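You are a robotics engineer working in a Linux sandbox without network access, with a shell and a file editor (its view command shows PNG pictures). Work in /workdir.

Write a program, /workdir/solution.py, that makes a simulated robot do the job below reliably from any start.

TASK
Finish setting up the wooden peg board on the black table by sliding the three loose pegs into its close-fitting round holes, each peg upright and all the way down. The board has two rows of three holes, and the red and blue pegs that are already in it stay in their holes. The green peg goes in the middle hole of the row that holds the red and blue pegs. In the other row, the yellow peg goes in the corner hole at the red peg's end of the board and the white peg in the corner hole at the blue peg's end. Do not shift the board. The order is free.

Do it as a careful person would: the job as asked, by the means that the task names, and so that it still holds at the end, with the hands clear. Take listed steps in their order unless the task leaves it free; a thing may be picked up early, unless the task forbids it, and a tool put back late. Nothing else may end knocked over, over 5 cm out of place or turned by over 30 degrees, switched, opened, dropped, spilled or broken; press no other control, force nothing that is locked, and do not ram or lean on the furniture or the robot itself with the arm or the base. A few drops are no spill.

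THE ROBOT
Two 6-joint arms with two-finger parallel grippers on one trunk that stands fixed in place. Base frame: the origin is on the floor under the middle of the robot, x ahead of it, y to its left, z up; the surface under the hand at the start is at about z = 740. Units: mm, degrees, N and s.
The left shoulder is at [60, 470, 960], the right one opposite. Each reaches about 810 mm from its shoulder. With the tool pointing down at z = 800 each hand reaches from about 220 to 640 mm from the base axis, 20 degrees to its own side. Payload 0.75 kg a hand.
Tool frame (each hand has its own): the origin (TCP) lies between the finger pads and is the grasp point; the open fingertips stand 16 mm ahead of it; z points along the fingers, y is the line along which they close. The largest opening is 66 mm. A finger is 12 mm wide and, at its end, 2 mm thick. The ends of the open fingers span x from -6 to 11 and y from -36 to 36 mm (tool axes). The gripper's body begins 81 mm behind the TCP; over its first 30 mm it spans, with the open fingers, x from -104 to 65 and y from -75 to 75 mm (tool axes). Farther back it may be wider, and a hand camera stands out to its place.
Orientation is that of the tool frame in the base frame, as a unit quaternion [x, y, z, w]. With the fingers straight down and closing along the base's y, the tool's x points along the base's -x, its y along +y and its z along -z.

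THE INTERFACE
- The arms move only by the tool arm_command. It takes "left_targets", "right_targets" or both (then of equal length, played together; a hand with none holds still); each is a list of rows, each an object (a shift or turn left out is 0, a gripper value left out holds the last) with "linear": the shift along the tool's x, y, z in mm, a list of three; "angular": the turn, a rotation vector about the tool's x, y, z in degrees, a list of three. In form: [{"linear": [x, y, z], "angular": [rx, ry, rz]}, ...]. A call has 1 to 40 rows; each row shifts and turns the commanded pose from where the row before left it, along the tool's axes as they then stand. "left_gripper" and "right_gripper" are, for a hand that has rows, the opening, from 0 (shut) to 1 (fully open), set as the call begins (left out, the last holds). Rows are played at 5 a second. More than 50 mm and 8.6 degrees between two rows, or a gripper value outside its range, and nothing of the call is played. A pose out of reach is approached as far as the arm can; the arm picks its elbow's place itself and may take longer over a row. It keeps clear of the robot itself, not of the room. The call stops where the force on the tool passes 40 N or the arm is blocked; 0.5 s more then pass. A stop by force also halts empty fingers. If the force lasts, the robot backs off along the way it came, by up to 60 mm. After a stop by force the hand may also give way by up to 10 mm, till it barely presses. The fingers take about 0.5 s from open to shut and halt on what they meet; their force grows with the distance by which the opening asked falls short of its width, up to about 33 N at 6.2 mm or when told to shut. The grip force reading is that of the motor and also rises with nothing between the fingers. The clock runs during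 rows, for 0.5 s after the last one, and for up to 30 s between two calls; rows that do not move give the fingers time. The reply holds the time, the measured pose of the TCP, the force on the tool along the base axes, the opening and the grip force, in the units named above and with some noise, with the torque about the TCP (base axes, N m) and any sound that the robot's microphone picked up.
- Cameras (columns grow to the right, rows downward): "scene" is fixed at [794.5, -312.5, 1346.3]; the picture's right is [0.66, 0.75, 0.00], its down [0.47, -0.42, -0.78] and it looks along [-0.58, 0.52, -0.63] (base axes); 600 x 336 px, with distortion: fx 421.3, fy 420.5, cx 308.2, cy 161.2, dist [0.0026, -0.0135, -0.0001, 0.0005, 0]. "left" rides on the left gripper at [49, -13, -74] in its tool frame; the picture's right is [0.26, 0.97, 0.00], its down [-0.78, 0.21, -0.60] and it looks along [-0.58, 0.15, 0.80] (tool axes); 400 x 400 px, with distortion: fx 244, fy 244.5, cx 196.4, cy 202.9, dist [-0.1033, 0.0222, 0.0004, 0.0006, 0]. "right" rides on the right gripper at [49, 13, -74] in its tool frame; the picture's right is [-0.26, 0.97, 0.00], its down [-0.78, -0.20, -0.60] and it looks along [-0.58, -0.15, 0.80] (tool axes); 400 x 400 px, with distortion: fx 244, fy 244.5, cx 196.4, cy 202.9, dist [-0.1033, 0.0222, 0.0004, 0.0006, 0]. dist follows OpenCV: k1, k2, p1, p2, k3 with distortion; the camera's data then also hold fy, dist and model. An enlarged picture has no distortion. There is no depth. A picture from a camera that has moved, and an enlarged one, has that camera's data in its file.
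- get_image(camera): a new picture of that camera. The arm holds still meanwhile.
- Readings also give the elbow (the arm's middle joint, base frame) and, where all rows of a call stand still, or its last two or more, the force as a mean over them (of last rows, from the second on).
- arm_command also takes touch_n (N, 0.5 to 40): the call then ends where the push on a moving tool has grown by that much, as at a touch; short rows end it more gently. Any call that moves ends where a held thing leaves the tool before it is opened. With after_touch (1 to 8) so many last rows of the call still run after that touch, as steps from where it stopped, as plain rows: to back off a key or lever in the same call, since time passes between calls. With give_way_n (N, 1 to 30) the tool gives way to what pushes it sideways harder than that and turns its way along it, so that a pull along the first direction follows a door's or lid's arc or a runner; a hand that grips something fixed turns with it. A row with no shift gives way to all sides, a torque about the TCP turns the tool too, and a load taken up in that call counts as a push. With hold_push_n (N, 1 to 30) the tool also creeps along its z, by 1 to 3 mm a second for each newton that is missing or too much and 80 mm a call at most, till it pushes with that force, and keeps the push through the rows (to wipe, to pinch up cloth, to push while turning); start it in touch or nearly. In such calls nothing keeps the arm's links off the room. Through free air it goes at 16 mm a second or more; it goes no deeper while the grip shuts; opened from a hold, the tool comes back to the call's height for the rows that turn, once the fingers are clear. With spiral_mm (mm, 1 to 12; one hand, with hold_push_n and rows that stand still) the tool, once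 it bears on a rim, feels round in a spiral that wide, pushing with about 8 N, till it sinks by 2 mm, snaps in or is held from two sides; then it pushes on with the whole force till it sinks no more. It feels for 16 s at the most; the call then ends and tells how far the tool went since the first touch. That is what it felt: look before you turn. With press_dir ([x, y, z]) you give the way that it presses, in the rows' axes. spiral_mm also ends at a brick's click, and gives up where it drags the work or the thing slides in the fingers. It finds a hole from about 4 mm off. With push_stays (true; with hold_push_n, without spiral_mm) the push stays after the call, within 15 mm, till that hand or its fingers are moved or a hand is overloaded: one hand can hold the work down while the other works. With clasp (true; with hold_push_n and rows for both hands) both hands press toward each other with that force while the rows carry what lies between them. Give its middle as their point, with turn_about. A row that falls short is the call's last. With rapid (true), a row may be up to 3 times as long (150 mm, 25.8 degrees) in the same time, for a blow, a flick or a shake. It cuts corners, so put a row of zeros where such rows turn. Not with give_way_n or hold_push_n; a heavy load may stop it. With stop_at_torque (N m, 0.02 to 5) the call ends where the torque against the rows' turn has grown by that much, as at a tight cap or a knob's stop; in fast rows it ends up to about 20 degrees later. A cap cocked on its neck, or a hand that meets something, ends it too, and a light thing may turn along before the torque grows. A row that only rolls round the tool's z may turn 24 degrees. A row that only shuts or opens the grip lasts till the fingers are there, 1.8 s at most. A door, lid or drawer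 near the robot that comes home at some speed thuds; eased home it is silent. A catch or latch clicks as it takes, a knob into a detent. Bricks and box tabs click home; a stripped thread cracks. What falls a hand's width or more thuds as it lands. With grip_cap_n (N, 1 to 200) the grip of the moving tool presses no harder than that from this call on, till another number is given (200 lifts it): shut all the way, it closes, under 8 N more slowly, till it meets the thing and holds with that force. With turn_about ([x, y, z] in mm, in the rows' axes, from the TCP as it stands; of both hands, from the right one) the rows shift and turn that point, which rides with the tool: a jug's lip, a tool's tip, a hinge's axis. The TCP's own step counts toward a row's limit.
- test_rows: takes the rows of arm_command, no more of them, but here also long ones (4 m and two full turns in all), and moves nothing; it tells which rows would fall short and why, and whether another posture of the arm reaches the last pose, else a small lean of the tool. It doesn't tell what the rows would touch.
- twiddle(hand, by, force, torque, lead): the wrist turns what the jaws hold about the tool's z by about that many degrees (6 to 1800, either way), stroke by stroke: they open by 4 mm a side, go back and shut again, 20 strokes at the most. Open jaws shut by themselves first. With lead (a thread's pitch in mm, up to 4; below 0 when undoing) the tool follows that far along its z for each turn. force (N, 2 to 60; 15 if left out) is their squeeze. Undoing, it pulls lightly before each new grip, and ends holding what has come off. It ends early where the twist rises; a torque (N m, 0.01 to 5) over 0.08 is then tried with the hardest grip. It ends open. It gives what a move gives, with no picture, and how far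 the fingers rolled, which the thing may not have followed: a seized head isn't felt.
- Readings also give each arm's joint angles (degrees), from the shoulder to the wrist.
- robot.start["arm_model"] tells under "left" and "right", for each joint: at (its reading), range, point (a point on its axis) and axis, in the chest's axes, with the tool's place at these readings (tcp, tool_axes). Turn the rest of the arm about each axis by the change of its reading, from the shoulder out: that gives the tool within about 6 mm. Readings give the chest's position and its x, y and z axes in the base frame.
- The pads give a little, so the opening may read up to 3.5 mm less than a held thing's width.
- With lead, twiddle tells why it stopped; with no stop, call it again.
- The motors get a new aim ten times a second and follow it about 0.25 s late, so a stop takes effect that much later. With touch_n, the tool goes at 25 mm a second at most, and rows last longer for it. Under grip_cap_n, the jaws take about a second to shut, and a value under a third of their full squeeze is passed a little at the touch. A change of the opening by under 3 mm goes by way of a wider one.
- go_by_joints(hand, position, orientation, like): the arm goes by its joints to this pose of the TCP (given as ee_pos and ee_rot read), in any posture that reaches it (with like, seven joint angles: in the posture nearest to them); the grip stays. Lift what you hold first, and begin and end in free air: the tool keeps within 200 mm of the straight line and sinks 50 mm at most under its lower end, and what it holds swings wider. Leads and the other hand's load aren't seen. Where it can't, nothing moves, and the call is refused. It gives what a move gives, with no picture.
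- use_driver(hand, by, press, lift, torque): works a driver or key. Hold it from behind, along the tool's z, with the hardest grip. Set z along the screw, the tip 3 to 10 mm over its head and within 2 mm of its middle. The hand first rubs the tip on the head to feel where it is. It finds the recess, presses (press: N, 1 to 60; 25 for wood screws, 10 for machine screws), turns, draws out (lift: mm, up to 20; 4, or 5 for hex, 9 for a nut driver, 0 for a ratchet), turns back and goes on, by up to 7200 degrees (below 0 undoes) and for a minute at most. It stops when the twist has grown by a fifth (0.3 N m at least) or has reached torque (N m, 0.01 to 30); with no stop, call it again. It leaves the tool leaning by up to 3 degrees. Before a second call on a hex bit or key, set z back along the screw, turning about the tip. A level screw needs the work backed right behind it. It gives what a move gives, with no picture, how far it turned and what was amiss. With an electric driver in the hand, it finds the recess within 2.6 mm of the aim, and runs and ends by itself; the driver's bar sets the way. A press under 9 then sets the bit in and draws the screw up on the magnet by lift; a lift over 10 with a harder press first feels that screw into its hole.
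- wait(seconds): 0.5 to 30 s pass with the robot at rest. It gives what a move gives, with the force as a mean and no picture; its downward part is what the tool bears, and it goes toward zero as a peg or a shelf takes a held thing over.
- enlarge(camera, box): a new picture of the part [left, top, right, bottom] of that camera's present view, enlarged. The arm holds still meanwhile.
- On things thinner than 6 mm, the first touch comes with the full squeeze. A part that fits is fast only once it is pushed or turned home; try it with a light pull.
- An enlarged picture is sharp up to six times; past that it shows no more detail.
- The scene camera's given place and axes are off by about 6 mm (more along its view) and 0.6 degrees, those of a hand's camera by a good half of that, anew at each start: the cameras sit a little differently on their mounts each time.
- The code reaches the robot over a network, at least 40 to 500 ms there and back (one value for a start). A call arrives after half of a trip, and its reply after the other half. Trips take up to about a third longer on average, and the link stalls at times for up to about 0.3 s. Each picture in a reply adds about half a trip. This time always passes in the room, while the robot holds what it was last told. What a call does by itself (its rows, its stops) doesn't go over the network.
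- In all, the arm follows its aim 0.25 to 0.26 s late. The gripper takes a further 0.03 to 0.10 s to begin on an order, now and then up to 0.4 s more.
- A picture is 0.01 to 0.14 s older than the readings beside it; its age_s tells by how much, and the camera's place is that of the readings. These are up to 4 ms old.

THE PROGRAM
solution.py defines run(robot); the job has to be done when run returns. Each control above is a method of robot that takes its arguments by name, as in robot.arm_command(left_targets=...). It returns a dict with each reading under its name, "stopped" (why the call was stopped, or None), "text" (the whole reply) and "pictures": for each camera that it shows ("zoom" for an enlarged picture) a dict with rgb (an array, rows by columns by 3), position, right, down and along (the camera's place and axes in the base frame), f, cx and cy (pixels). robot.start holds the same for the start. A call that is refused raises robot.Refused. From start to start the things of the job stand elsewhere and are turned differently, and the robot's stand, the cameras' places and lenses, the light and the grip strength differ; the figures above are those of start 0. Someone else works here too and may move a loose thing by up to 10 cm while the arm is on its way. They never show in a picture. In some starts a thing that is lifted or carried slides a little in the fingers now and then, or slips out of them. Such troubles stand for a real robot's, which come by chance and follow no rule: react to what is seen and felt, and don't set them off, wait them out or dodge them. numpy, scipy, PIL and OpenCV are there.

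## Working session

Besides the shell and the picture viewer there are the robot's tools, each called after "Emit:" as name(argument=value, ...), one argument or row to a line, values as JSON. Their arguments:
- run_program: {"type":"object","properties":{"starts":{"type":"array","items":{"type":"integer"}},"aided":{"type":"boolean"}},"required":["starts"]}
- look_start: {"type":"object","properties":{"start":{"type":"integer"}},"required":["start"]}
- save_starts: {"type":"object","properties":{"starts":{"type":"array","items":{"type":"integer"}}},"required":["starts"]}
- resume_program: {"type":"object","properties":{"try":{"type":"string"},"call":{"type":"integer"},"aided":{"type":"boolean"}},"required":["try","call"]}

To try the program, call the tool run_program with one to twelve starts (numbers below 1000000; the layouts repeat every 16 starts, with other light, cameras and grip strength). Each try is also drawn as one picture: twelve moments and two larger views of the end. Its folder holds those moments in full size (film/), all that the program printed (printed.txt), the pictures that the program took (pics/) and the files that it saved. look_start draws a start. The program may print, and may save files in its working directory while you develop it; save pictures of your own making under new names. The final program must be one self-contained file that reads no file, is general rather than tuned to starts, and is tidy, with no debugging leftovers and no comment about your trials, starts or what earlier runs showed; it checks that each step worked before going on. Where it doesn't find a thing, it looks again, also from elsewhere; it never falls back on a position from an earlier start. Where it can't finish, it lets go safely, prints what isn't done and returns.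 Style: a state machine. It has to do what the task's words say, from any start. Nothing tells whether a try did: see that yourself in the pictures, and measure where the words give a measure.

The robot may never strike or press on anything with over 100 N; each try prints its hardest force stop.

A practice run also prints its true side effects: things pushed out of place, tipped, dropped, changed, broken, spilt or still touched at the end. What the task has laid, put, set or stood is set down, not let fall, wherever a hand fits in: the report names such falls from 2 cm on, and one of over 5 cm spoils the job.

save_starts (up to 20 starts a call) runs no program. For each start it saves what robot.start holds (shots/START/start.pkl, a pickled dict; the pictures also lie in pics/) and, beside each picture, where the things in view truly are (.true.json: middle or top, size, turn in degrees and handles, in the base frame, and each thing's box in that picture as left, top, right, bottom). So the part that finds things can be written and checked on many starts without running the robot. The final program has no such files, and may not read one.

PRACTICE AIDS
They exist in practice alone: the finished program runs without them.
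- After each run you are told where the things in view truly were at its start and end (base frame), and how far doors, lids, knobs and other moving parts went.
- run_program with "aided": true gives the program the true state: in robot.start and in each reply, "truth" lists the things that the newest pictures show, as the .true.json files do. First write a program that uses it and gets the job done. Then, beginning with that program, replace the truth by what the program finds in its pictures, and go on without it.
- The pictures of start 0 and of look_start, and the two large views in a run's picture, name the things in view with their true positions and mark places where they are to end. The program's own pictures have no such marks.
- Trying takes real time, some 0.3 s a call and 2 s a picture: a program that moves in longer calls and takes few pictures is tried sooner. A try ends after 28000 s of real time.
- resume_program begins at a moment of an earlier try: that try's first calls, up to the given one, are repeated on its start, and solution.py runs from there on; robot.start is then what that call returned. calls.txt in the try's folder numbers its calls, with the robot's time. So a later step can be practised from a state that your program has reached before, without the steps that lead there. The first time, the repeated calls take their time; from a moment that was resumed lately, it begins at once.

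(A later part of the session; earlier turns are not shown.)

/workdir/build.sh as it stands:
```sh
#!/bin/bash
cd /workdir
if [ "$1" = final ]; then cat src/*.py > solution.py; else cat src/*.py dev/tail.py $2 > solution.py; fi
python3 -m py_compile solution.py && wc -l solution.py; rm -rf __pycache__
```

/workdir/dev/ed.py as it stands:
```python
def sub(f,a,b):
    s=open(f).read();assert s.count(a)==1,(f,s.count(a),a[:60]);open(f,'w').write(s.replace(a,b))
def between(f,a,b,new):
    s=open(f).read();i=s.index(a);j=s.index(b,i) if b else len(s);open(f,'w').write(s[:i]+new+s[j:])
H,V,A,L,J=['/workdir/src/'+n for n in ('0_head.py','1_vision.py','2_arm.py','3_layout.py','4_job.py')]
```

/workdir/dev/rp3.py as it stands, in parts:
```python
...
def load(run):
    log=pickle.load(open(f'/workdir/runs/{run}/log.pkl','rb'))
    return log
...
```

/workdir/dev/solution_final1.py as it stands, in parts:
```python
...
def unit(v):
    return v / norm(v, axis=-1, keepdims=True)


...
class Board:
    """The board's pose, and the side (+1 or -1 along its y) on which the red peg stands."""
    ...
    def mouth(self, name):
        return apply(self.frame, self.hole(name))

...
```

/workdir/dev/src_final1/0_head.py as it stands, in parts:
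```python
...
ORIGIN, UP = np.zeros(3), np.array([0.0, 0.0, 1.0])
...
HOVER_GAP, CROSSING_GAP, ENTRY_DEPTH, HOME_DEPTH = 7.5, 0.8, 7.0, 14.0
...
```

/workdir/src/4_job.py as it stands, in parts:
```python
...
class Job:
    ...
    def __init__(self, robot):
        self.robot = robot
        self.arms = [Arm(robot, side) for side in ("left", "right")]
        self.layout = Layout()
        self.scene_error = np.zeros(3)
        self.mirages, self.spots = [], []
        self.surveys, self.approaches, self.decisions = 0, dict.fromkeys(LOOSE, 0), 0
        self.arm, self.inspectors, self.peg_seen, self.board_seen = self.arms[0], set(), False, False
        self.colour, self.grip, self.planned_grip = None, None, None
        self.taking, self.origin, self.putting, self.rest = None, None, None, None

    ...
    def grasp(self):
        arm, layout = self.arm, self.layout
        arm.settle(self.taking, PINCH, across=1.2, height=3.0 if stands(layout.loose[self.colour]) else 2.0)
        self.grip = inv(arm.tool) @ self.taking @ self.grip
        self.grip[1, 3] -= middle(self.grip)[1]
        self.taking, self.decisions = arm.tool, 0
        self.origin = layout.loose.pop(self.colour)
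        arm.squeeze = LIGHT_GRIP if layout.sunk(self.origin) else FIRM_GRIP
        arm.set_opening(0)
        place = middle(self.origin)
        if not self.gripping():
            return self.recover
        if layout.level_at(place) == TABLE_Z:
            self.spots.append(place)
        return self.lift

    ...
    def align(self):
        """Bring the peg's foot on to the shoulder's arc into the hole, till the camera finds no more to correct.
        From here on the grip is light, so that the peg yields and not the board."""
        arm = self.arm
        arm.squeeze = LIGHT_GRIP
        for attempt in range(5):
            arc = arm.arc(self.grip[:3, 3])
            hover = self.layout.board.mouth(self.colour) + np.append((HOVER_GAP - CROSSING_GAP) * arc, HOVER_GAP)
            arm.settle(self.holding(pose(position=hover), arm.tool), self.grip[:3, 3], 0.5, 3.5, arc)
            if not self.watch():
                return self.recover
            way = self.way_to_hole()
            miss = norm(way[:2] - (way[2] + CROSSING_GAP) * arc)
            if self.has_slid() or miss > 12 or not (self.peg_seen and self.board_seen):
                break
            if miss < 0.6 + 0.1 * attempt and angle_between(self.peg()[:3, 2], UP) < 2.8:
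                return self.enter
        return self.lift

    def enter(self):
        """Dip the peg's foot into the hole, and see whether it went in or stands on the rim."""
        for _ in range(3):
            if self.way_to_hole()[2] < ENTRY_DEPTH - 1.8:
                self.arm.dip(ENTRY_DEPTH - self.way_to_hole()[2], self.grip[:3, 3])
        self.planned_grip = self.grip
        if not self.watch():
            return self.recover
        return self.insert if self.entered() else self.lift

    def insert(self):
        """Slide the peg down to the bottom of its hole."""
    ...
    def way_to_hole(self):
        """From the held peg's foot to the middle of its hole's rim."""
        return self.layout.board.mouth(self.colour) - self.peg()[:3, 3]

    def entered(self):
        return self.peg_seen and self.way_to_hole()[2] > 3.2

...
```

Emit:
run_program(
  starts=[300000,300007,16],
)

```text
start 300000: the program ran to its end; ended at 219 s after 110 calls; force stops 0; side effects: none; picture: runs/035_start300000/film.png
truly, at the start (base frame, mm): wooden peg middle [518.0, -67.0, 770.0], turned -159.0 degrees; back middle hole top [448.0, 50.0, 746.0], turned -90.0 degrees; wooden peg middle [444.0, 180.0, 770.0], turned -90.0 degrees; front left hole top [400.0, 98.0, 746.0], turned -90.0 degrees; wooden peg middle [416.0, -88.0, 770.0], turned 5.0 degrees; front right hole top [400.0, 2.0, 746.0], turned -90.0 degrees; wooden peg middle [448.0, 98.0, 776.0], turned -90.0 degrees; peg board middle [424.0, 50.0, 753.0], turned -90.0 degrees; wooden peg middle [448.0, 2.0, 776.0], turned -90.0 degrees; tumbler middle [595.0, 130.0, 786.0], turned -90.0 degrees; foam ball middle [614.0, -788.0, 770.0], turned -53.0 degrees; foam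 ball middle [620.0, -877.0, 783.0], turned -57.0 degrees; foam ball middle [658.0, -592.0, 773.0], turned -75.0 degrees; lid middle [730.0, 130.0, 900.0], turned -60.0 degrees; fourth target rod middle [697.0, -727.0, 772.0], turned to 0.0 degrees (shut 0.0, open 8.0)
truly, at the end (base frame, mm): wooden peg middle [448.0, 50.0, 776.0], turned -128.0 degrees; back middle hole top [448.0, 50.0, 746.0], turned -90.0 degrees; wooden peg middle [400.0, 98.0, 776.0], turned -96.0 degrees; front left hole top [400.0, 98.0, 746.0], turned -90.0 degrees; wooden peg middle [400.0, 2.0, 776.0], turned 13.0 degrees; front right hole top [400.0, 2.0, 746.0], turned -90.0 degrees; foam ball middle [626.0, -401.0, 772.0], turned -87.0 degrees; foam ball middle [658.0, -592.0, 773.0], turned -75.0 degrees; spare ball middle [690.0, 493.0, 775.0], turned -90.0 degrees; wooden peg middle [448.0, 98.0, 776.0], turned -90.0 degrees; spare ball middle [684.0, 566.0, 775.0], turned -90.0 degrees; second target rod middle [702.0, -396.0, 774.0], turned to 0.0 degrees (shut 0.0, open 8.0)
truly, parts that move: fourth target rod turns from 0 (shut) to 8 (open) degrees: 0 at the start, 0 to 0 on the way, 0 at the end; second target rod turns from 0 (shut) to 8 (open) degrees: 0 at the start, 0 to 0 on the way, 0 at the end; first target rod turns from 0 (shut) to 8 (open) degrees: -0 at the start, -0 to -0 on the way, -0 at the end
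SiAGLcaeIR iAGLcaeIR iiAGLcaeIR iF | calls 110 pics 39 t 219 real 164

start 300007: the program ran to its end; ended at 430 s after 202 calls; force stops 0; side effects: none; picture: runs/035_start300007/film.png
truly, at the start (base frame, mm): wooden peg middle [408.0, -194.0, 770.0], turned -33.0 degrees; back middle hole top [354.0, 40.0, 746.0], turned -90.0 degrees; wooden peg middle [350.0, 170.0, 770.0], turned -90.0 degrees; front left hole top [306.0, 88.0, 746.0], turned -90.0 degrees; wooden peg middle [289.0, -81.0, 770.0], turned 70.0 degrees; front right hole top [306.0, -8.0, 746.0], turned -90.0 degrees; wooden peg middle [354.0, -8.0, 776.0], turned -90.0 degrees; peg board middle [330.0, 40.0, 753.0], turned -90.0 degrees; wooden peg middle [354.0, 88.0, 776.0], turned -90.0 degrees; tumbler middle [595.0, 30.0, 786.0], turned -90.0 degrees; lid middle [730.0, 30.0, 900.0], turned -60.0 degrees; travel mug middle [730.0, 30.0, 816.0], turned -60.0 degrees
truly, at the end (base frame, mm): wooden peg middle [354.0, 40.0, 776.0], turned 15.0 degrees; back middle hole top [354.0, 40.0, 746.0], turned -90.0 degrees; wooden peg middle [306.0, 87.0, 776.0], turned -96.0 degrees; front left hole top [306.0, 88.0, 746.0], turned -90.0 degrees; wooden peg middle [306.0, -8.0, 776.0], turned 57.0 degrees; front right hole top [306.0, -8.0, 746.0], turned -90.0 degrees; foam ball middle [626.0, -501.0, 772.0], turned -87.0 degrees; wooden peg middle [354.0, 88.0, 776.0], turned -90.0 degrees; second target rod middle [702.0, -496.0, 774.0], turned to 0.0 degrees (shut 0.0, open 8.0)
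truly, parts that move: second target rod turns from 0 (shut) to 8 (open) degrees: 0 at the start, 0 to 0 on the way, 0 at the end
SiAGLcaeLcaeIR iAGLcaeLcaeLcaeLcDR iAGLcaeIR iiAGLcaeIR iF | calls 202 pics 68 t 430 real 337

start 16: the program ran to its end; ended at 208 s after 103 calls; force stops 0; side effects: none; picture: runs/035_start16/film.png
truly, at the start (base frame, mm): wooden peg middle [518.0, -67.0, 770.0], turned -159.0 degrees; back middle hole top [448.0, 50.0, 746.0], turned -90.0 degrees; wooden peg middle [444.0, 180.0, 770.0], turned -90.0 degrees; front left hole top [400.0, 98.0, 746.0], turned -90.0 degrees; wooden peg middle [416.0, -88.0, 770.0], turned 5.0 degrees; front right hole top [400.0, 2.0, 746.0], turned -90.0 degrees; wooden peg middle [448.0, 98.0, 776.0], turned -90.0 degrees; wooden peg middle [448.0, 2.0, 776.0], turned -90.0 degrees; peg board middle [424.0, 50.0, 753.0], turned -90.0 degrees; tumbler middle [595.0, 130.0, 786.0], turned -90.0 degrees; lid middle [730.0, 130.0, 900.0], turned -60.0 degrees; travel mug middle [730.0, 130.0, 816.0], turned -60.0 degrees
truly, at the end (base frame, mm): wooden peg middle [448.0, 51.0, 776.0], turned -136.0 degrees; back middle hole top [449.0, 51.0, 746.0], turned -90.0 degrees; wooden peg middle [401.0, 99.0, 776.0], turned -98.0 degrees; front left hole top [400.0, 99.0, 746.0], turned -90.0 degrees; wooden peg middle [401.0, 4.0, 776.0], turned 15.0 degrees; front right hole top [401.0, 3.0, 746.0], turned -90.0 degrees; foam ball middle [626.0, -401.0, 772.0], turned -87.0 degrees; foam ball middle [658.0, -592.0, 773.0], turned -75.0 degrees; spare ball middle [690.0, 493.0, 775.0], turned -90.0 degrees; wooden peg middle [448.0, 99.0, 776.0], turned -90.0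 degrees; second target rod middle [702.0, -396.0, 774.0], turned to 0.0 degrees (shut 0.0, open 8.0)
truly, parts that move: second target rod turns from 0 (shut) to 8 (open) degrees: 0 at the start, 0 to 0 on the way, 0 at the end; first target rod turns from 0 (shut) to 8 (open) degrees: -0 at the start, -0 to -0 on the way, -0 at the end
SiAGLcaeIR iAGLcaeIR iiAGLcaeIR iF | calls 103 pics 37 t 208 real 160
```

```bash
cd /workdir; grep -v "fit_\|find_board" runs/035_start300007/trace.txt | cut -c1-170 | sed -n '12,175p' | sed 's/  */ /g'
```

```text
[31] ~ travel want [-167.4 -169.7 -51.3] err [ 1.9 0.1 -0.6] [-0. -0.2 -0.1] b -0.0 0.1 -0.2 -0.0 -0.0 0.0 tr 1.25 F3
[34] ~ travel want [ 17.2 7.3 -56.5] err [-0.7 0.9 -2.9] [ 0.4 -0.4 0.2] b -0.1 -0.1 -0.2 0.1 -0.1 -0.2 tr 1.16 F3
[38] ~ travel want [ 14.3 -0.1 -46.9] err [-0.8 -0.7 1.5] [-0.1 -0. -0.1] b -0.1 0.1 -0.3 -0.1 -0.2 0.0 tr 1.22 F2
[38] grasp green right tcp [ 404.6 -186.9 794.9] w 42.2 grip [12.6 -0. 47.6] 15.0
[40] lift green right tcp [ 404.9 -187.2 794.9] w 17.4 grip [12.4 -0. 49.5] 15.0
[43] ~ slide want [ 0. 0. 40.1] err [-0.2 -0.2 -0.9] b -0.1 -0.0 -0.3 -0.3 -0.2 0.0 tr 1.27 F5
[43] decide green right tcp [ 404.5 -188.3 834.1] w 17.4 grip [11.8 0.8 49.4] 14.2
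[43] carry green right tcp [ 404.5 -188.3 834.1] w 17.4 grip [11.8 0.8 49.4] 14.2
[47] ~ travel want [52.1 73.4 0.6] err [-1.7 -0. -2.7] [0.3 0. 0.3] b -0.2 -0.1 -0.4 -0.0 -0.1 0.0 tr 1.26 F4
[52] ~ travel want [60. 67.1 -1.2] err [ 0.7 -2.5 2.7] [-0.2 0.1 0. ] b -0.1 0.1 -0.4 -0.0 -0.1 0.1 tr 1.31 F12
[55] ~ travel want [25.5 23.4 5.1] err [ 1.4 -1.3 0.3] [0. 0.2 0.3] b -0.0 -0.0 -0.2 0.1 -0.2 -0.0 tr 1.27 F13
[58] ~ travel want [-4.9 43.7 -1. ] err [-1.4 -0.6 -0.3] [-0.1 -0.1 0.1] b -0.0 0.1 -0.4 -0.0 -0.1 -0.0 tr 1.22 F12
[58] align green right tcp [347.9 43.2 835.3] w 17.7 grip [11.7 0.7 50.2] 15.5
[61] ~ travel want [ 5.2 1.5 -10.2] err [-0.6 1.3 1.1] [ 0.2 -0.1 -0.2] b -0.1 0.1 -0.4 0.0 -0.2 -0.0 tr 1.23 F1
[64] ~ trim want [ 0.9 -1.3 0. ] err [ 0.5 -0.7 -0.6] b -0.1 0.1 -0.4 0.0 -0.0 -0.0 tr 1.23 F8
[67] ~ trim want [-0.7 0.7 0. ] err [ 1.7 -0.2 2.2] b -0.1 0.1 -0.4 0.1 -0.1 -0.0 tr 1.23 F7
[70] ~ trim want [-1. 0.3 0. ] err [-1. -0.1 -1.6] b -0.1 0.1 -0.4 0.1 0.0 -0.0 tr 1.23 F8
[70] enter green right tcp [348.9 48. 826.4] w 18.3 grip [11.9 0.3 50.7] 15.9
[70] foot-mouth [1.2 1.5 8.4] tilt [-0.2 0.8]
[73] ~ slide want [ -4.8 -0.2 -15.4] err [1.7 0.2 6. ] b -0.1 0.4 -0.4 0.1 0.0 -0.0 tr 1.34 F15
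[75] ~ slide want [-2. -0.1 -6. ] err [1.9 0.1 3. ] b -0.1 0.5 -0.4 0.1 0.0 -0.0 tr 1.42 F2
[77] ~ slide want [-1. -0. -3.] err [-1.2 0.2 0. ] b -0.1 0.6 -0.4 0.1 0.0 -0.0 tr 1.44 F2
[77] lift green right tcp [346.6 44.5 811.1] w 18.5 grip [ 8. 0.3 44.7] 14.2
[80] ~ slide want [ 0. 0. 18.2] err [-2. 0.2 -6.1] b -0.1 0.3 -0.4 0.1 -0.0 -0.0 tr 1.56 F2
[80] decide green right tcp [345.6 43. 823.1] w 18.4 grip [ 8.3 0. 44.4] 15.3
[80] carry green right tcp [345.6 43. 823.1] w 18.4 grip [ 8.3 0. 44.4] 15.3
[85] ~ travel want [ 3.6 -0.1 6. ] err [-1.9 0.4 -4.1] [ 0.3 -0.1 -0.1] b -0.1 0.2 -0.5 0.1 0.1 -0.0 tr 1.60 F3
[85] align green right tcp [347.7 42.7 826.5] w 17.7 grip [ 8.9 0. 47.2] 15.9
[87] ~ travel want [ 1.5 -1.8 -5.2] err [-1. 1.1 -2.6] [ 0.4 -0.2 0.2] b -0.2 0.0 -0.4 0.2 -0.1 -0.2 tr 1.51 F8
[90] ~ trim want [ 0.2 -1.1 0. ] err [-2.3 -0.6 -2.4] b -0.2 0.0 -0.4 0.3 0.0 -0.2 tr 1.51 F4
[92] ~ travel want [3.1 0.6 5.1] err [ 1.8 -0.2 1.2] [-0.2 0.2 -0.1] b -0.1 -0.0 -0.4 0.2 -0.0 -0.2 tr 1.54 F4
[95] ~ trim want [-1.4 0.2 0. ] err [-1.5 0.7 -1.2] b -0.1 -0.0 -0.4 0.1 -0.1 -0.2 tr 1.54 F7
[98] ~ trim want [ 1.1 -0.7 0. ] err [0.8 0.2 0.7] b -0.1 -0.0 -0.4 0.1 -0.1 -0.2 tr 1.54 F4
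[101] ~ trim want [-0.6 -0.2 0. ] err [0.8 0.1 1.6] b -0.1 -0.0 -0.4 0.0 -0.2 -0.2 tr 1.54 F5
[101] enter green right tcp [349.7 44.4 823.2] w 18.3 grip [ 8.9 -0. 47.3] 16.1
[101] foot-mouth [1.7 2.5 9.3] tilt [-0.2 -0. ]
[104] ~ slide want [ -5.1 0.1 -16.3] err [-0.4 -0.7 -1. ] b -0.1 -0.1 -0.4 0.0 -0.2 -0.2 tr 1.53 F2
[104] insert green right tcp [348.2 40.5 806. ] w 18.3 grip [ 5.8 0.1 48.1] 11.0
[104] foot-mouth [-0.4 1. -8. ] tilt [ 0.1 -3.5]
[108] ~ slide want [ 2.2 0.4 -12. ] err [ 0.1 -0. -0.6] b -0.1 -0.1 -0.4 0.0 -0.2 -0.2 tr 1.52 F17
[108] release green right tcp [348.8 42.4 793.1] w 18.3 grip [ 7.7 -0.4 47.3] 14.1
[108] foot-mouth [ 0.9 0.9 -20.6] tilt [ 0. -0.7]
[114] ~ travel want [ 0. 0. 87.1] err [1.4 0.8 4. ] [-0.3 0.1 -0.3] b -0.1 0.0 -0.3 -0.1 -0.2 -0.1 tr 1.46 F5
[114] inspect green right tcp [348.8 43.5 884. ] w 31.3 grip [ 7.7 -0.4 47.3] 14.1
[118] ~ travel want [-40.9 20.5 64.9] err [ 0.6 -1.2 1.2] [-0.2 0.1 0.1] b -0.0 0.1 -0.2 -0.0 -0.3 -0.1 tr 1.45 F2
[118] choose green right tcp [312.6 18. 951.9] w 66.3 grip [ 7.7 -0.4 47.3] 14.1
[118] loose {'white': ([281.0, -80.0, 770.0], 'up'), 'yellow': ([345.0, 178.0, 770.0], 'up')} ['green']
[118] approach white right tcp [312.6 18. 951.9] w 66.3 grip [ 9.1 -0. 48.4] 10.0
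[127] ~ travel want [-120.6 -16.3 -49.8] err [ 1.9 -0. 3. ] [-0.5 0.3 -0.2] b 0.0 0.2 -0.1 -0.0 -0.2 -0.1 tr 1.39 F1
[132] ~ travel want [ 14. 0.5 -61.3] err [-2.7 -0.8 -6.1] [ 0.5 -0.2 0.3] b 0.0 -0.0 -0.1 0.0 0.0 -0.2 tr 1.29 F8
[135] ~ travel want [ 12.3 0.9 -44.6] err [-2.7 -0.4 -3.7] [ 0.5 -0.1 0. ] b 0.0 -0.2 -0.2 0.2 0.0 -0.4 tr 1.22 F6
[135] grasp white right tcp [282.3 -76.5 789.8] w 42.0 grip [ 9.1 -0. 48.4] 10.0
[139] ~ trim want [3.2 0. 0. ] err [0. 1. 1.3] b 0.0 -0.2 -0.2 0.0 -0.1 -0.4 tr 1.22 F3
[141] lift white right tcp [283.9 -73.4 791.3] w 17.6 grip [ 9. 0. 46.9] 10.2
[144] ~ slide want [ 0. 0. 40.5] err [ 2. -0.3 2.2] b 0.0 -0.1 -0.2 0.0 -0.0 -0.4 tr 1.19 F2
[144] decide white right tcp [284.6 -72.9 834. ] w 17.6 grip [ 8.3 0.1 46.5] 9.6
[144] carry white right tcp [284.6 -72.9 834. ] w 17.6 grip [ 8.3 0.1 46.5] 9.6
[148] ~ travel want [68.4 18.3 -2.8] err [ 0.2 0.3 -0.2] [ 0.1 -0.1 -0.2] b 0.1 -0.2 -0.1 -0.0 -0.1 -0.2 tr 1.17 F9
[148] align white right tcp [303.5 -2.6 828.2] w 17.6 grip [ 8.2 0.1 47. ] 10.3
[151] ~ travel want [ 3.4 2.8 -7. ] err [-1.1 0.5 2.9] [ 0.3 -0.3 -0.2] b -0.0 -0.0 -0.1 0.0 -0.3 -0.2 tr 1.24 F7
[154] ~ trim want [ 2.1 -0.5 0. ] err [ 0.7 -0.6 0.7] b -0.0 -0.0 -0.1 0.0 -0.2 -0.2 tr 1.24 F3
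[156] ~ travel want [-1.7 0.6 -3.6] err [ 1.4 -0.2 3.2] [-0.2 -0. -0.4] b -0.0 -0.0 -0.1 0.1 0.0 -0.1 tr 1.24 F3
[156] enter white right tcp [303.2 2. 824.5] w 18.4 grip [ 8.2 -0.2 47.4] 10.8
[156] foot-mouth [ 2. 3. 10.4] tilt [0.1 0.4]
[159] ~ slide want [ -6.1 -0.2 -17.4] err [-1.5 0.1 1.6] b -0.0 0.1 -0.1 0.1 0.0 -0.1 tr 1.29 F1
[159] lift white right tcp [300.6 -3.2 809.9] w 18.5 grip [ 5.5 0.2 42.4] 9.0
[162] ~ slide want [ 0. 0. 16.8] err [-1. 0.1 -0.9] b -0.0 0.1 -0.1 0.0 0.0 -0.1 tr 1.30 F3
[162] decide white right tcp [300. -4.3 824.4] w 18.5 grip [ 4.9 0. 43. ] 8.8
[162] carry white right tcp [300. -4.3 824.4] w 18.5 grip [ 4.9 0. 43. ] 8.8
[162] align white right tcp [300. -4.3 824.4] w 18.5 grip [ 4.9 0. 43. ] 8.8
[165] ~ travel want [ 4.1 0.7 -7.7] err [-2.8 0.1 -3.3] [ 0.5 -0.3 -0.1] b -0.0 0.0 -0.2 -0.0 -0.0 -0.1 tr 1.27 F14
[168] ~ trim want [ 1.6 -0.2 0. ] err [ 0.1 -0. 0.6] b -0.0 0.0 -0.2 -0.0 0.1 -0.1 tr 1.27 F8
[168] enter white right tcp [300.8 -1.5 813.5] w 18.5 grip [ 4.8 -0.1 43.2] 9.1
[168] foot-mouth [0.9 1. 4.1] tilt [0.5 0.3]
[172] ~ slide want [ -4. -0.2 -11.1] err [ 0.4 -0.2 3.8] b -0.0 0.2 -0.2 -0.0 0.1 -0.1 tr 1.35 F6
[173] ~ slide want [-1.4 -0.1 -3.8] err [ 0.9 -0.1 -0.5] b -0.0 0.2 -0.2 -0.0 0.1 -0.1 tr 1.35 F6
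[173] lift white right tcp [299.7 -4.6 803.2] w 18.5 grip [ 3.3 0.3 37. ] 9.9
[177] ~ slide want [ 0. 0. 17.9] err [-1. 0.1 -0.3] b -0.0 0.2 -0.2 0.0 0.0 -0.1 tr 1.36 F2
[177] decide white right tcp [299.1 -5.6 819.6] w 18.5 grip [ 2.4 0.1 37.7] 9.8
[177] carry white right tcp [299.1 -5.6 819.6] w 18.5 grip [ 2.4 0.1 37.7] 9.8
[180] ~ travel want [2.2 1. 2.1] err [-1.2 1. -1.5] [ 0.2 0.2 -0.5] b -0.1 0.2 -0.4 0.1 0.2 -0.0 tr 1.35 F6
[180] align white right tcp [297.2 -5.4 819.1] w 17.4 grip [ 2.3 -0. 38.1] 10.4
[183] ~ travel want [ 1.8 -1.1 -7.8] err [-1. 0.5 -1.8] [ 0.4 -0.3 -0.1] b -0.1 0.1 -0.4 0.0 0.1 -0.0 tr 1.30 F10
[186] ~ trim want [ 0.4 -0.5 0. ] err [ 0.4 -1.3 0.5] b -0.1 0.1 -0.4 0.2 0.0 -0.0 tr 1.30 F6
[189] ~ trim want [-0.2 1.3 0. ] err [-0.2 -0.4 0.3] b -0.1 0.1 -0.4 0.2 -0.0 -0.0 tr 1.30 F7
[192] ~ trim want [0.3 0.4 0. ] err [0.5 0.4 0.3] b -0.1 0.1 -0.4 0.2 0.0 -0.0 tr 1.30 F4
[195] ~ trim want [-0.4 -0.4 0. ] err [ 0.5 -0.1 0.1] b -0.1 0.1 -0.4 0.1 0.2 -0.0 tr 1.30 F5
[195] enter white right tcp [299.3 -4.3 810.9] w 18.0 grip [ 2.4 -0. 38. ] 10.5
[195] foot-mouth [1.1 2.1 7. ] tilt [0.2 0.1]
[198] ~ slide want [ -5. -0.1 -14. ] err [1.6 0.5 4.5] b -0.1 0.3 -0.4 0.1 0.2 -0.0 tr 1.41 F3
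[200] ~ slide want [-1.7 -0. -4.5] err [-0.2 -0.1 -3.1] b -0.1 0.1 -0.4 0.1 0.2 -0.0 tr 1.30 F2
[200] lift white right tcp [297.2 -7.9 796. ] w 18.6 grip [ 0.2 -0.1 30.3] 10.7
[203] ~ slide want [ 0. 0. 18.] err [-1.8 -0.5 -2.6] b -0.1 0.0 -0.4 0.2 0.2 -0.0 tr 1.33 F13
[203] decide white right tcp [296.8 -9.7 809.8] w 18.6 grip [ 0.4 0.1 30.2] 10.7
[203] carry white right tcp [296.8 -9.7 809.8] w 18.6 grip [ 0.4 0.1 30.2] 10.7
[208] ~ travel want [-47.9 -76.2 4.1] err [ 1. -0.4 0.7] [-0.2 0. 0.1] b -0.1 0.1 -0.4 0.2 0.2 -0.1 tr 1.32 F6
[213] ~ travel want [-36. -82.5 -0.3] err [1.1 0.2 1.1] [0. 0.2 0.1] b -0.1 0.1 -0.3 0.1 0.2 -0.1 tr 1.32 F3
[216] ~ travel want [ -7.6 -28.8 -1.1] err [-0.5 -0.2 -0.2] [-0.1 0. -0.3] b -0.0 0.1 -0.3 0.1 0.2 0.1 tr 1.31 F4
[216] set_down white right tcp [ 400.9 -189.8 814.8] w 17.4 grip [ 0.7 -0.2 31.5] 10.8
[219] ~ travel want [ 0.4 0.2 -28.8] err [-1.6 -0.9 -2.6] [ 0.3 -0.3 0.1] b -0.0 -0.1 -0.3 0.0 0.2 0.1 tr 1.24 F4
[222] ~ slide want [ 0. 0. -12.6] err [ 0.5 -0.1 1.2] b -0.0 0.0 -0.3 -0.0 0.1 0.1 tr 1.28 F2
[222] release white right tcp [ 401. -190.6 772.1] w 18.3 grip [ 0.7 -0.1 31.3] 10.3
[227] ~ travel want [ 0. 0. 107.9] err [0.8 0.6 1.7] [-0.2 0.2 0.1] b -0.0 0.1 -0.2 0.0 0.0 0.0 tr 1.26 F2
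[227] inspect white right tcp [ 401.4 -189.8 881.7] w 31.1 grip [ 0.7 -0.1 31.3] 10.3
[233] ~ travel want [ 57. 222.3 67.3] err [ 1.1 -0.8 -2.9] [ 0.5 -0. 0.2] b -0.0 -0.2 -0.1 0.1 -0.1 -0.0 tr 1.17 F2
[233] choose white right tcp [306.3 18.4 948.5] w 66.2 grip [ 0.7 -0.1 31.3] 10.3
[233] loose {'yellow': ([345.0, 179.0, 770.0], 'up'), 'white': ([403.0, -197.0, 770.0], 'up')} ['green']
[233] approach white right tcp [306.3 18.4 948.5] w 66.2 grip [ 9.1 -0. 48.4] 10.0
[242] ~ travel want [-166.6 -176. -46.5] err [-0.6 0.3 0.5] [-0.2 0.3 -0.2] b -0.0 0.1 -0.3 0.1 0.1 0.0 tr 1.08 F9
[246] ~ travel want [ 15.9 5.6 -58. ] err [-2.7 -1. -1.2] [ 0.1 -0.2 0.3] b 0.0 0.1 -0.5 0.1 0.1 -0.1 tr 1.11 F9
[250] ~ travel want [ 12.9 1.5 -50.3] err [ 2. -0.4 -1.2] [ 0.1 -0.1 0. ] b 0.1 -0.1 -0.3 0.1 0.0 -0.0 tr 1.02 F11
[250] grasp white right tcp [ 406. -187.9 792.3] w 42.2 grip [ 9.1 -0. 48.4] 10.0
[253] lift white right tcp [ 405.9 -188. 792.5] w 17.3 grip [10.1 0. 47.5] 9.9
[256] ~ slide want [ 0. 0. 40.] err [-1.6 1. -3.3] b 0.1 -0.3 -0.3 0.1 0.0 -0.0 tr 1.09 F12
[256] decide white right tcp [ 403.8 -188.8 829.2] w 17.3 grip [ 9.8 0.5 47.4] 9.7
[256] carry white right tcp [ 403.8 -188.8 829.2] w 17.3 grip [ 9.8 0.5 47.4] 9.7
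[260] ~ travel want [17.8 88.2 3.2] err [0.6 1.3 3.8] [-0.1 0.3 -0. ] b -0.0 -0.0 -0.3 0.1 -0.1 -0.1 tr 1.19 F9
[264] ~ travel want [33.9 83.3 -3.9] err [-0.6 -0.4 -1.5] [ 0.1 -0.2 0.2] b -0.0 -0.1 -0.3 0.1 -0.1 -0.2 tr 1.14 F6
[267] ~ travel want [15.5 29.5 4.5] err [-1.3 0.2 -0.9] [ 0. -0.1 -0.3] b -0.0 -0.1 -0.4 0.1 -0.1 -0.2 tr 1.14 F3
[267] align white right tcp [300.6 -1.8 831.9] w 17.3 grip [ 9.6 0.3 48.2] 10.6
[270] ~ travel want [ 4.6 -1.2 -9.3] err [ 1.6 -0. 2.4] [-0.3 0.1 0.3] b -0.1 -0.1 -0.3 0.1 -0.1 -0.2 tr 1.17 F5
[273] ~ trim want [-0.8 0.1 0. ] err [-0.9 0.3 -1.2] b -0.1 -0.1 -0.3 0.1 -0.1 -0.2 tr 1.17 F5
[276] ~ trim want [ 0.5 -0.3 0. ] err [-0.4 -0.2 -0.2] b -0.1 -0.1 -0.3 0.2 -0.0 -0.2 tr 1.17 F4
[280] ~ trim want [0.3 0.6 0. ] err [0.2 1. 0.4] b -0.1 -0.1 -0.3 -0.0 -0.0 -0.2 tr 1.17 F9
[283] ~ trim want [-0.1 -1. 0. ] err [-0.6 -0.5 -0.9] b -0.1 -0.1 -0.3 0.0 0.1 -0.2 tr 1.17 F11
[286] ~ trim want [0.3 0.5 0. ] err [ 0.1 -0.6 0.4] b -0.1 -0.1 -0.3 0.1 0.1 -0.2 tr 1.17 F1
[289] ~ trim want [0.1 0.6 0. ] err [ 1.5 -0.4 1. ] b -0.1 -0.1 -0.3 0.2 0.1 -0.2 tr 1.17 F6
[292] ~ trim want [-1.1 0.4 0. ] err [-1.2 1. -0.3] b -0.1 -0.1 -0.3 0.0 0.0 -0.2 tr 1.17 F2
[295] ~ trim want [ 1.1 -1. 0. ] err [ 0.6 -0.7 0.5] b -0.1 -0.1 -0.3 0.1 0.1 -0.2 tr 1.17 F7
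[298] ~ trim want [-0.4 0.7 0. ] err [0.5 0.5 0.1] b -0.1 -0.1 -0.3 -0.0 0.1 -0.2 tr 1.17 F5
[301] ~ trim want [-0.5 -0.5 0. ] err [-0.2 1.4 0.4] b -0.1 -0.1 -0.3 -0.0 0.0 -0.2 tr 1.17 F3
[305] ~ trim want [ 0.6 -1.5 0. ] err [ 0. -1.2 -0.6] b -0.1 -0.1 -0.3 0.1 0.2 -0.2 tr 1.17 F8
[308] ~ trim want [-0.3 1.2 0. ] err [0.9 0.3 0.9] b -0.1 -0.1 -0.3 0.1 0.2 -0.2 tr 1.17 F8
[311] ~ trim want [-0.6 -0.3 0. ] err [0.3 0.4 0.1] b -0.1 -0.1 -0.3 -0.0 0.1 -0.2 tr 1.17 F2
[311] enter white right tcp [302.9 3.1 826. ] w 18.4 grip [ 9.6 -0.1 48.9] 11.5
[311] foot-mouth [ 1.3 3.4 10.3] tilt [-0. 0.7]
[314] ~ slide want [ -6. -0.3 -17.3] err [ 0.7 -0.2 2.5] b -0.1 0.1 -0.3 -0.0 0.1 -0.2 tr 1.24 F2
[316] ~ slide want [-0.9 -0. -2.5] err [ 1.1 -0.4 2.3] b -0.1 0.2 -0.3 -0.0 0.1 -0.2 tr 1.28 F13
[318] ~ slide want [-0.9 -0. -2.3] err [-1.2 0.2 -1.5] b -0.1 0.1 -0.3 -0.0 0.1 -0.2 tr 1.25 F3
[318] insert white right tcp [300.8 -1.9 808.4] w 18.4 grip [ 6.7 1.1 50.8] 6.8
[318] foot-mouth [-0.2 -0.1 -8.8] tilt [-0.8 -1.7]
[321] ~ slide want [ 3.5 0.3 -11.2] err [-0.3 -0.7 0.2] b -0.1 0.1 -0.3 0.0 0.0 -0.2 tr 1.23 F1
[321] release white right tcp [302.4 0.5 797.8] w 18.4 grip [ 8.7 0.4 49.6] 9.4
[321] foot-mouth [ 0.5 0.2 -18.6] tilt [0.4 0.9]
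[327] ~ travel want [ 0. 0. 82.] err [-2.4 0.2 -2.2] [ 0. 0. -0.3] b -0.1 0.2 -0.6 0.0 0.3 -0.1 tr 1.19 F14
[327] inspect white right tcp [301.6 -1.1 877.8] w 31.3 grip [ 8.7 0.4 49.6] 9.4
[331] ~ travel want [23.7 4.4 71.5] err [-2.3 0.3 3.7] [-0. 0.2 0. ] b -0.1 0.5 -0.8 0.1 0.3 -0.2 tr 1.34 F18
[331] choose white right tcp [307.7 19.6 952.6] w 66.2 grip [ 8.7 0.4 49.6] 9.4
[331] loose {'yellow': ([345.0, 180.0, 770.0], 'up')} ['green', 'white']
[331] inspect yellow left tcp [328.3 452.5 995.6] w 65.8 grip [ 9.1 -0. 48.4] 10.0
[339] ~ travel want [-409.8 -232.5 47.4] err [-0.2 -1.2 2.4] [-0.4 0.6 -0.3] b 0.0 0.6 -0.7 0.0 0.3 0.1 tr 1.32 F2
[346] ~ travel want [ 6.6 -380.8 -51.3] err [0.9 0.5 0.3] [-0.1 -0.1 0.1] b 0.1 -0.2 -0.1 0.0 -0.1 0.2 tr 1.15 F13
[346] choose yellow left tcp [311. 72.8 949.2] w 65.8 grip [ 9.1 -0. 48.4] 10.0
[346] loose {'yellow': ([349.0, 176.0, 770.0], 'up')} ['green', 'white']
[346] approach yellow left tcp [311. 72.8 949.2] w 65.8 grip [ 9.1 -0. 48.4] 10.0
[352] ~ travel want [-86.4 85.3 -46.9] err [-0.6 -0.3 3.1] [ 0. 0.3 -0. ] b 0.0 0.0 -0.2 0.1 -0.1 0.1 tr 1.04 F1
[356] ~ travel want [ 14.3 -2.1 -64.6] err [-0.5 -0.2 -0.6] [-0.1 -0.3 0.1] b 0.0 -0.1 -0.1 0.1 -0.2 0.1 tr 1.00 F2
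[359] ~ travel want [ 10.6 -0.3 -50.6] err [-1.4 -0.2 -0.4] [ 0.1 -0.1 0.1] b 0.0 0.0 -0.2 0.1 -0.1 0.1 tr 1.05 F4
[359] grasp yellow left tcp [349.9 172.8 789.3] w 41.9 grip [ 9.1 -0. 48.4] 10.0
[362] ~ trim want [ 3.1 -0.2 0. ] err [ 1.1 -0.6 0.9] b 0.0 0.0 -0.2 -0.1 -0.0 0.1 tr 1.05 F2
[365] ~ trim want [-1.1 0.6 0. ] err [0.2 0. 0.4] b 0.0 0.0 -0.2 0.0 -0.0 0.1 tr 1.05 F6
[367] lift yellow left tcp [351.8 170. 790.7] w 17.6 grip [10.2 -0.1 50.3] 10.8
[371] ~ slide want [ 0. 0. 44.5] err [ 0.4 -0.8 -0.6] b 0.0 0.0 -0.2 -0.1 0.0 0.1 tr 1.06 F3
[371] decide yellow left tcp [350.7 170.1 837.6] w 17.6 grip [10.8 0.3 49.5] 10.9
```

```bash
cd /workdir; cat > dev/q31.py <<'EOF'
import glob,pickle,sys,numpy as np
np.set_printoptions(suppress=True,precision=1,linewidth=200,floatmode='fixed')
ns={}; exec(open('dev/solution_final1.py').read(),ns); globals().update({k:v for k,v in ns.items() if k!='__builtins__'})
def events(d):
    log=pickle.load(open(d+'/log.pkl','rb'))
    views={}
    for k,e in log:
        if k=='fit_peg' and e['state'] in('align','enter','insert','lift','carry'):
            v=views.setdefault(e['view'],dict(state=e['state'],t=e['t'],cam=e['camera'],id=e['view']))
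            if 'peg' not in v or e['res'][1]>v['ag']: v.update(peg=e['res'][0],ag=e['res'][1],col=e['args'][0])
        if k=='fit_board' and e['view'] in views:
            v=views[e['view']]
            if 'board' not in v or e['res'][1]>v['bag']: v.update(board=Board(*e['res'][0][1:]),bag=e['res'][1])
    out=[]
    for v in views.values():
        if 'board' not in v: continue
        B=v['board'].frame; m=v['board'].mouth(v['col']); up=B[:3,2]
        los=m-v['cam'][:3,3]; u=unit(los-up*(los@up)); R=np.array([u,np.cross(up,u),up])
        v['rel']=R@(v['peg'][:3,3]-m); v['tilt']=np.degrees(R@v['peg'][:3,2])[:2]; v['los']=R@unit(los)
        out.append(v)
    return out
if __name__=='__main__':
  for d in sorted(sum([glob.glob(f'runs/{r}_start*') for r in sys.argv[1:]],[])):
    try: ev=events(d)
    except FileNotFoundError: continue
    for i,v in enumerate(ev):
        if v['state']=='enter' and (i+1==len(ev) or ev[i+1]['state']!='insert'):
            print(d[5:],v['col'][:2],'v%d'%v['id'],'before',ev[i-1]['rel'],'rim',v['rel'],'tilt',v['tilt'],'los',v['los'])
EOF
python3 dev/q31.py 021 025 027 028 030 035
```

```text
021_start101 wh v193 before [2.4 1.6 6.7] rim [ 0.4  1.3 -1.6] tilt [ 1.2 -0.8] los [ 0.4  0.0 -0.9]
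021_start101 wh v223 before [2.0 1.4 8.4] rim [ 0.8  0.8 -0.7] tilt [-1.1  0.4] los [ 0.5  0.0 -0.9]
021_start101 wh v256 before [2.1 1.3 7.9] rim [-1.7  1.2  0.3] tilt [-1.6  0.4] los [ 0.5 -0.0 -0.9]
021_start106 gr v99 before [1.4 0.3 7.7] rim [-2.0 -0.2  0.2] tilt [ 2.4 -0.7] los [ 0.5 -0.0 -0.9]
021_start106 gr v122 before [1.3 0.5 8.9] rim [-2.6  0.1  0.5] tilt [ 1.7 -0.7] los [ 0.5  0.0 -0.8]
021_start107 wh v172 before [1.3 1.1 6.0] rim [ 1.1 -0.2 -3.6] tilt [-3.3 -0.8] los [ 0.5  0.0 -0.9]
027_start33342 gr v85 before [ 1.6 -2.1  8.8] rim [-0.4 -2.3  0.0] tilt [-0.5  0.7] los [ 0.6  0.0 -0.8]
027_start999128 ye v241 before [ 4.6 -1.1  8.3] rim [ 0.4 -0.3 -3.7] tilt [-1.7  0.7] los [ 0.5 -0.0 -0.9]
027_start999128 ye v266 before [ 3.7 -0.6  7.7] rim [-1.3  1.2  1.1] tilt [-0.3 -0.1] los [ 0.4 -0.0 -0.9]
028_start733355 gr v85 before [ 3.5 -1.3  8.2] rim [ 3.0 -1.6 -0.9] tilt [-5.9 -0.3] los [ 0.6 -0.0 -0.8]
030_start300007 ye v351 before [ 2.8 -0.2  6.8] rim [-0.8  1.3  1.3] tilt [-0.3 -0.0] los [ 0.5 -0.0 -0.9]
035_start300007 gr v95 before [ 1.2 -0.0  8.0] rim [-1.9 -0.8 -0.3] tilt [0.2 1.0] los [ 0.6 -0.0 -0.8]
035_start300007 wh v211 before [ 2.7  1.1 10.4] rim [-2.0 -1.1  1.3] tilt [0.9 0.3] los [ 0.5 -0.0 -0.9]
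035_start300007 wh v236 before [ 0.6 -0.1  4.0] rim [-2.6 -1.3  0.2] tilt [2.9 0.3] los [ 0.5 -0.0 -0.9]
035_start300007 wh v274 before [1.7 0.2 6.8] rim [-3.3 -0.7  0.0] tilt [2.3 0.4] los [ 0.6  0.0 -0.8]
```

```bash
cd /workdir; cat > /tmp/e2.py <<'EOF'
exec(open('dev/ed.py').read())
sub(J, '''        self.colour, self.grip, self.planned_grip = None, None, None
''', '''        self.colour, self.grip, self.planned_grip, self.allowance = None, None, None, ORIGIN
''')
sub(J, '''        self.taking, self.decisions = arm.tool, 0
''', '''        self.taking, self.decisions, self.allowance = arm.tool, 0, ORIGIN
''')
sub(J, '''            hover = self.layout.board.mouth(self.colour) + np.append((HOVER_GAP - CROSSING_GAP) * arc, HOVER_GAP)
''', '''            target = self.layout.board.mouth(self.colour) + self.allowance
            hover = target + np.append((HOVER_GAP - CROSSING_GAP) * arc, HOVER_GAP)
''')
sub(J, '''            way = self.way_to_hole()
            miss''', '''            way = self.way_to_hole() + self.allowance
            miss''')
sub(J, '''        """Dip the peg's foot into the hole, and see whether it went in or stands on the rim."""''',
 '''        """Dip the peg's foot into the hole and see whether it went in. If it stands on the rim, the next aim
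        allows for the side on which it landed."""''')
sub(J, '''        return self.insert if self.entered() else self.lift

    def insert''', '''        if self.entered():
            return self.insert
        self.allowance = self.allowance + np.clip(self.way_to_hole(), -2.5, 2.5) * [0.35, 0.35, 0]
        return self.lift

    def insert''')
EOF
python3 /tmp/e2.py; ./build.sh dev; python3 -c "
import random; random.seed(77)
print([random.randrange(20000,62000)*16+k for k in range(16)])
print([random.randrange(20000,62000)*16+k for k in range(16)])"
```

```text
1531 solution.py
[584992, 661729, 526898, 572163, 522500, 440645, 626518, 819367, 905000, 961033, 569370, 472539, 902892, 981293, 844942, 322559]
[613536, 349729, 841298, 501059, 520516, 851957, 727430, 511751, 667592, 657097, 443002, 411419, 897756, 593005, 879918, 812479]
```

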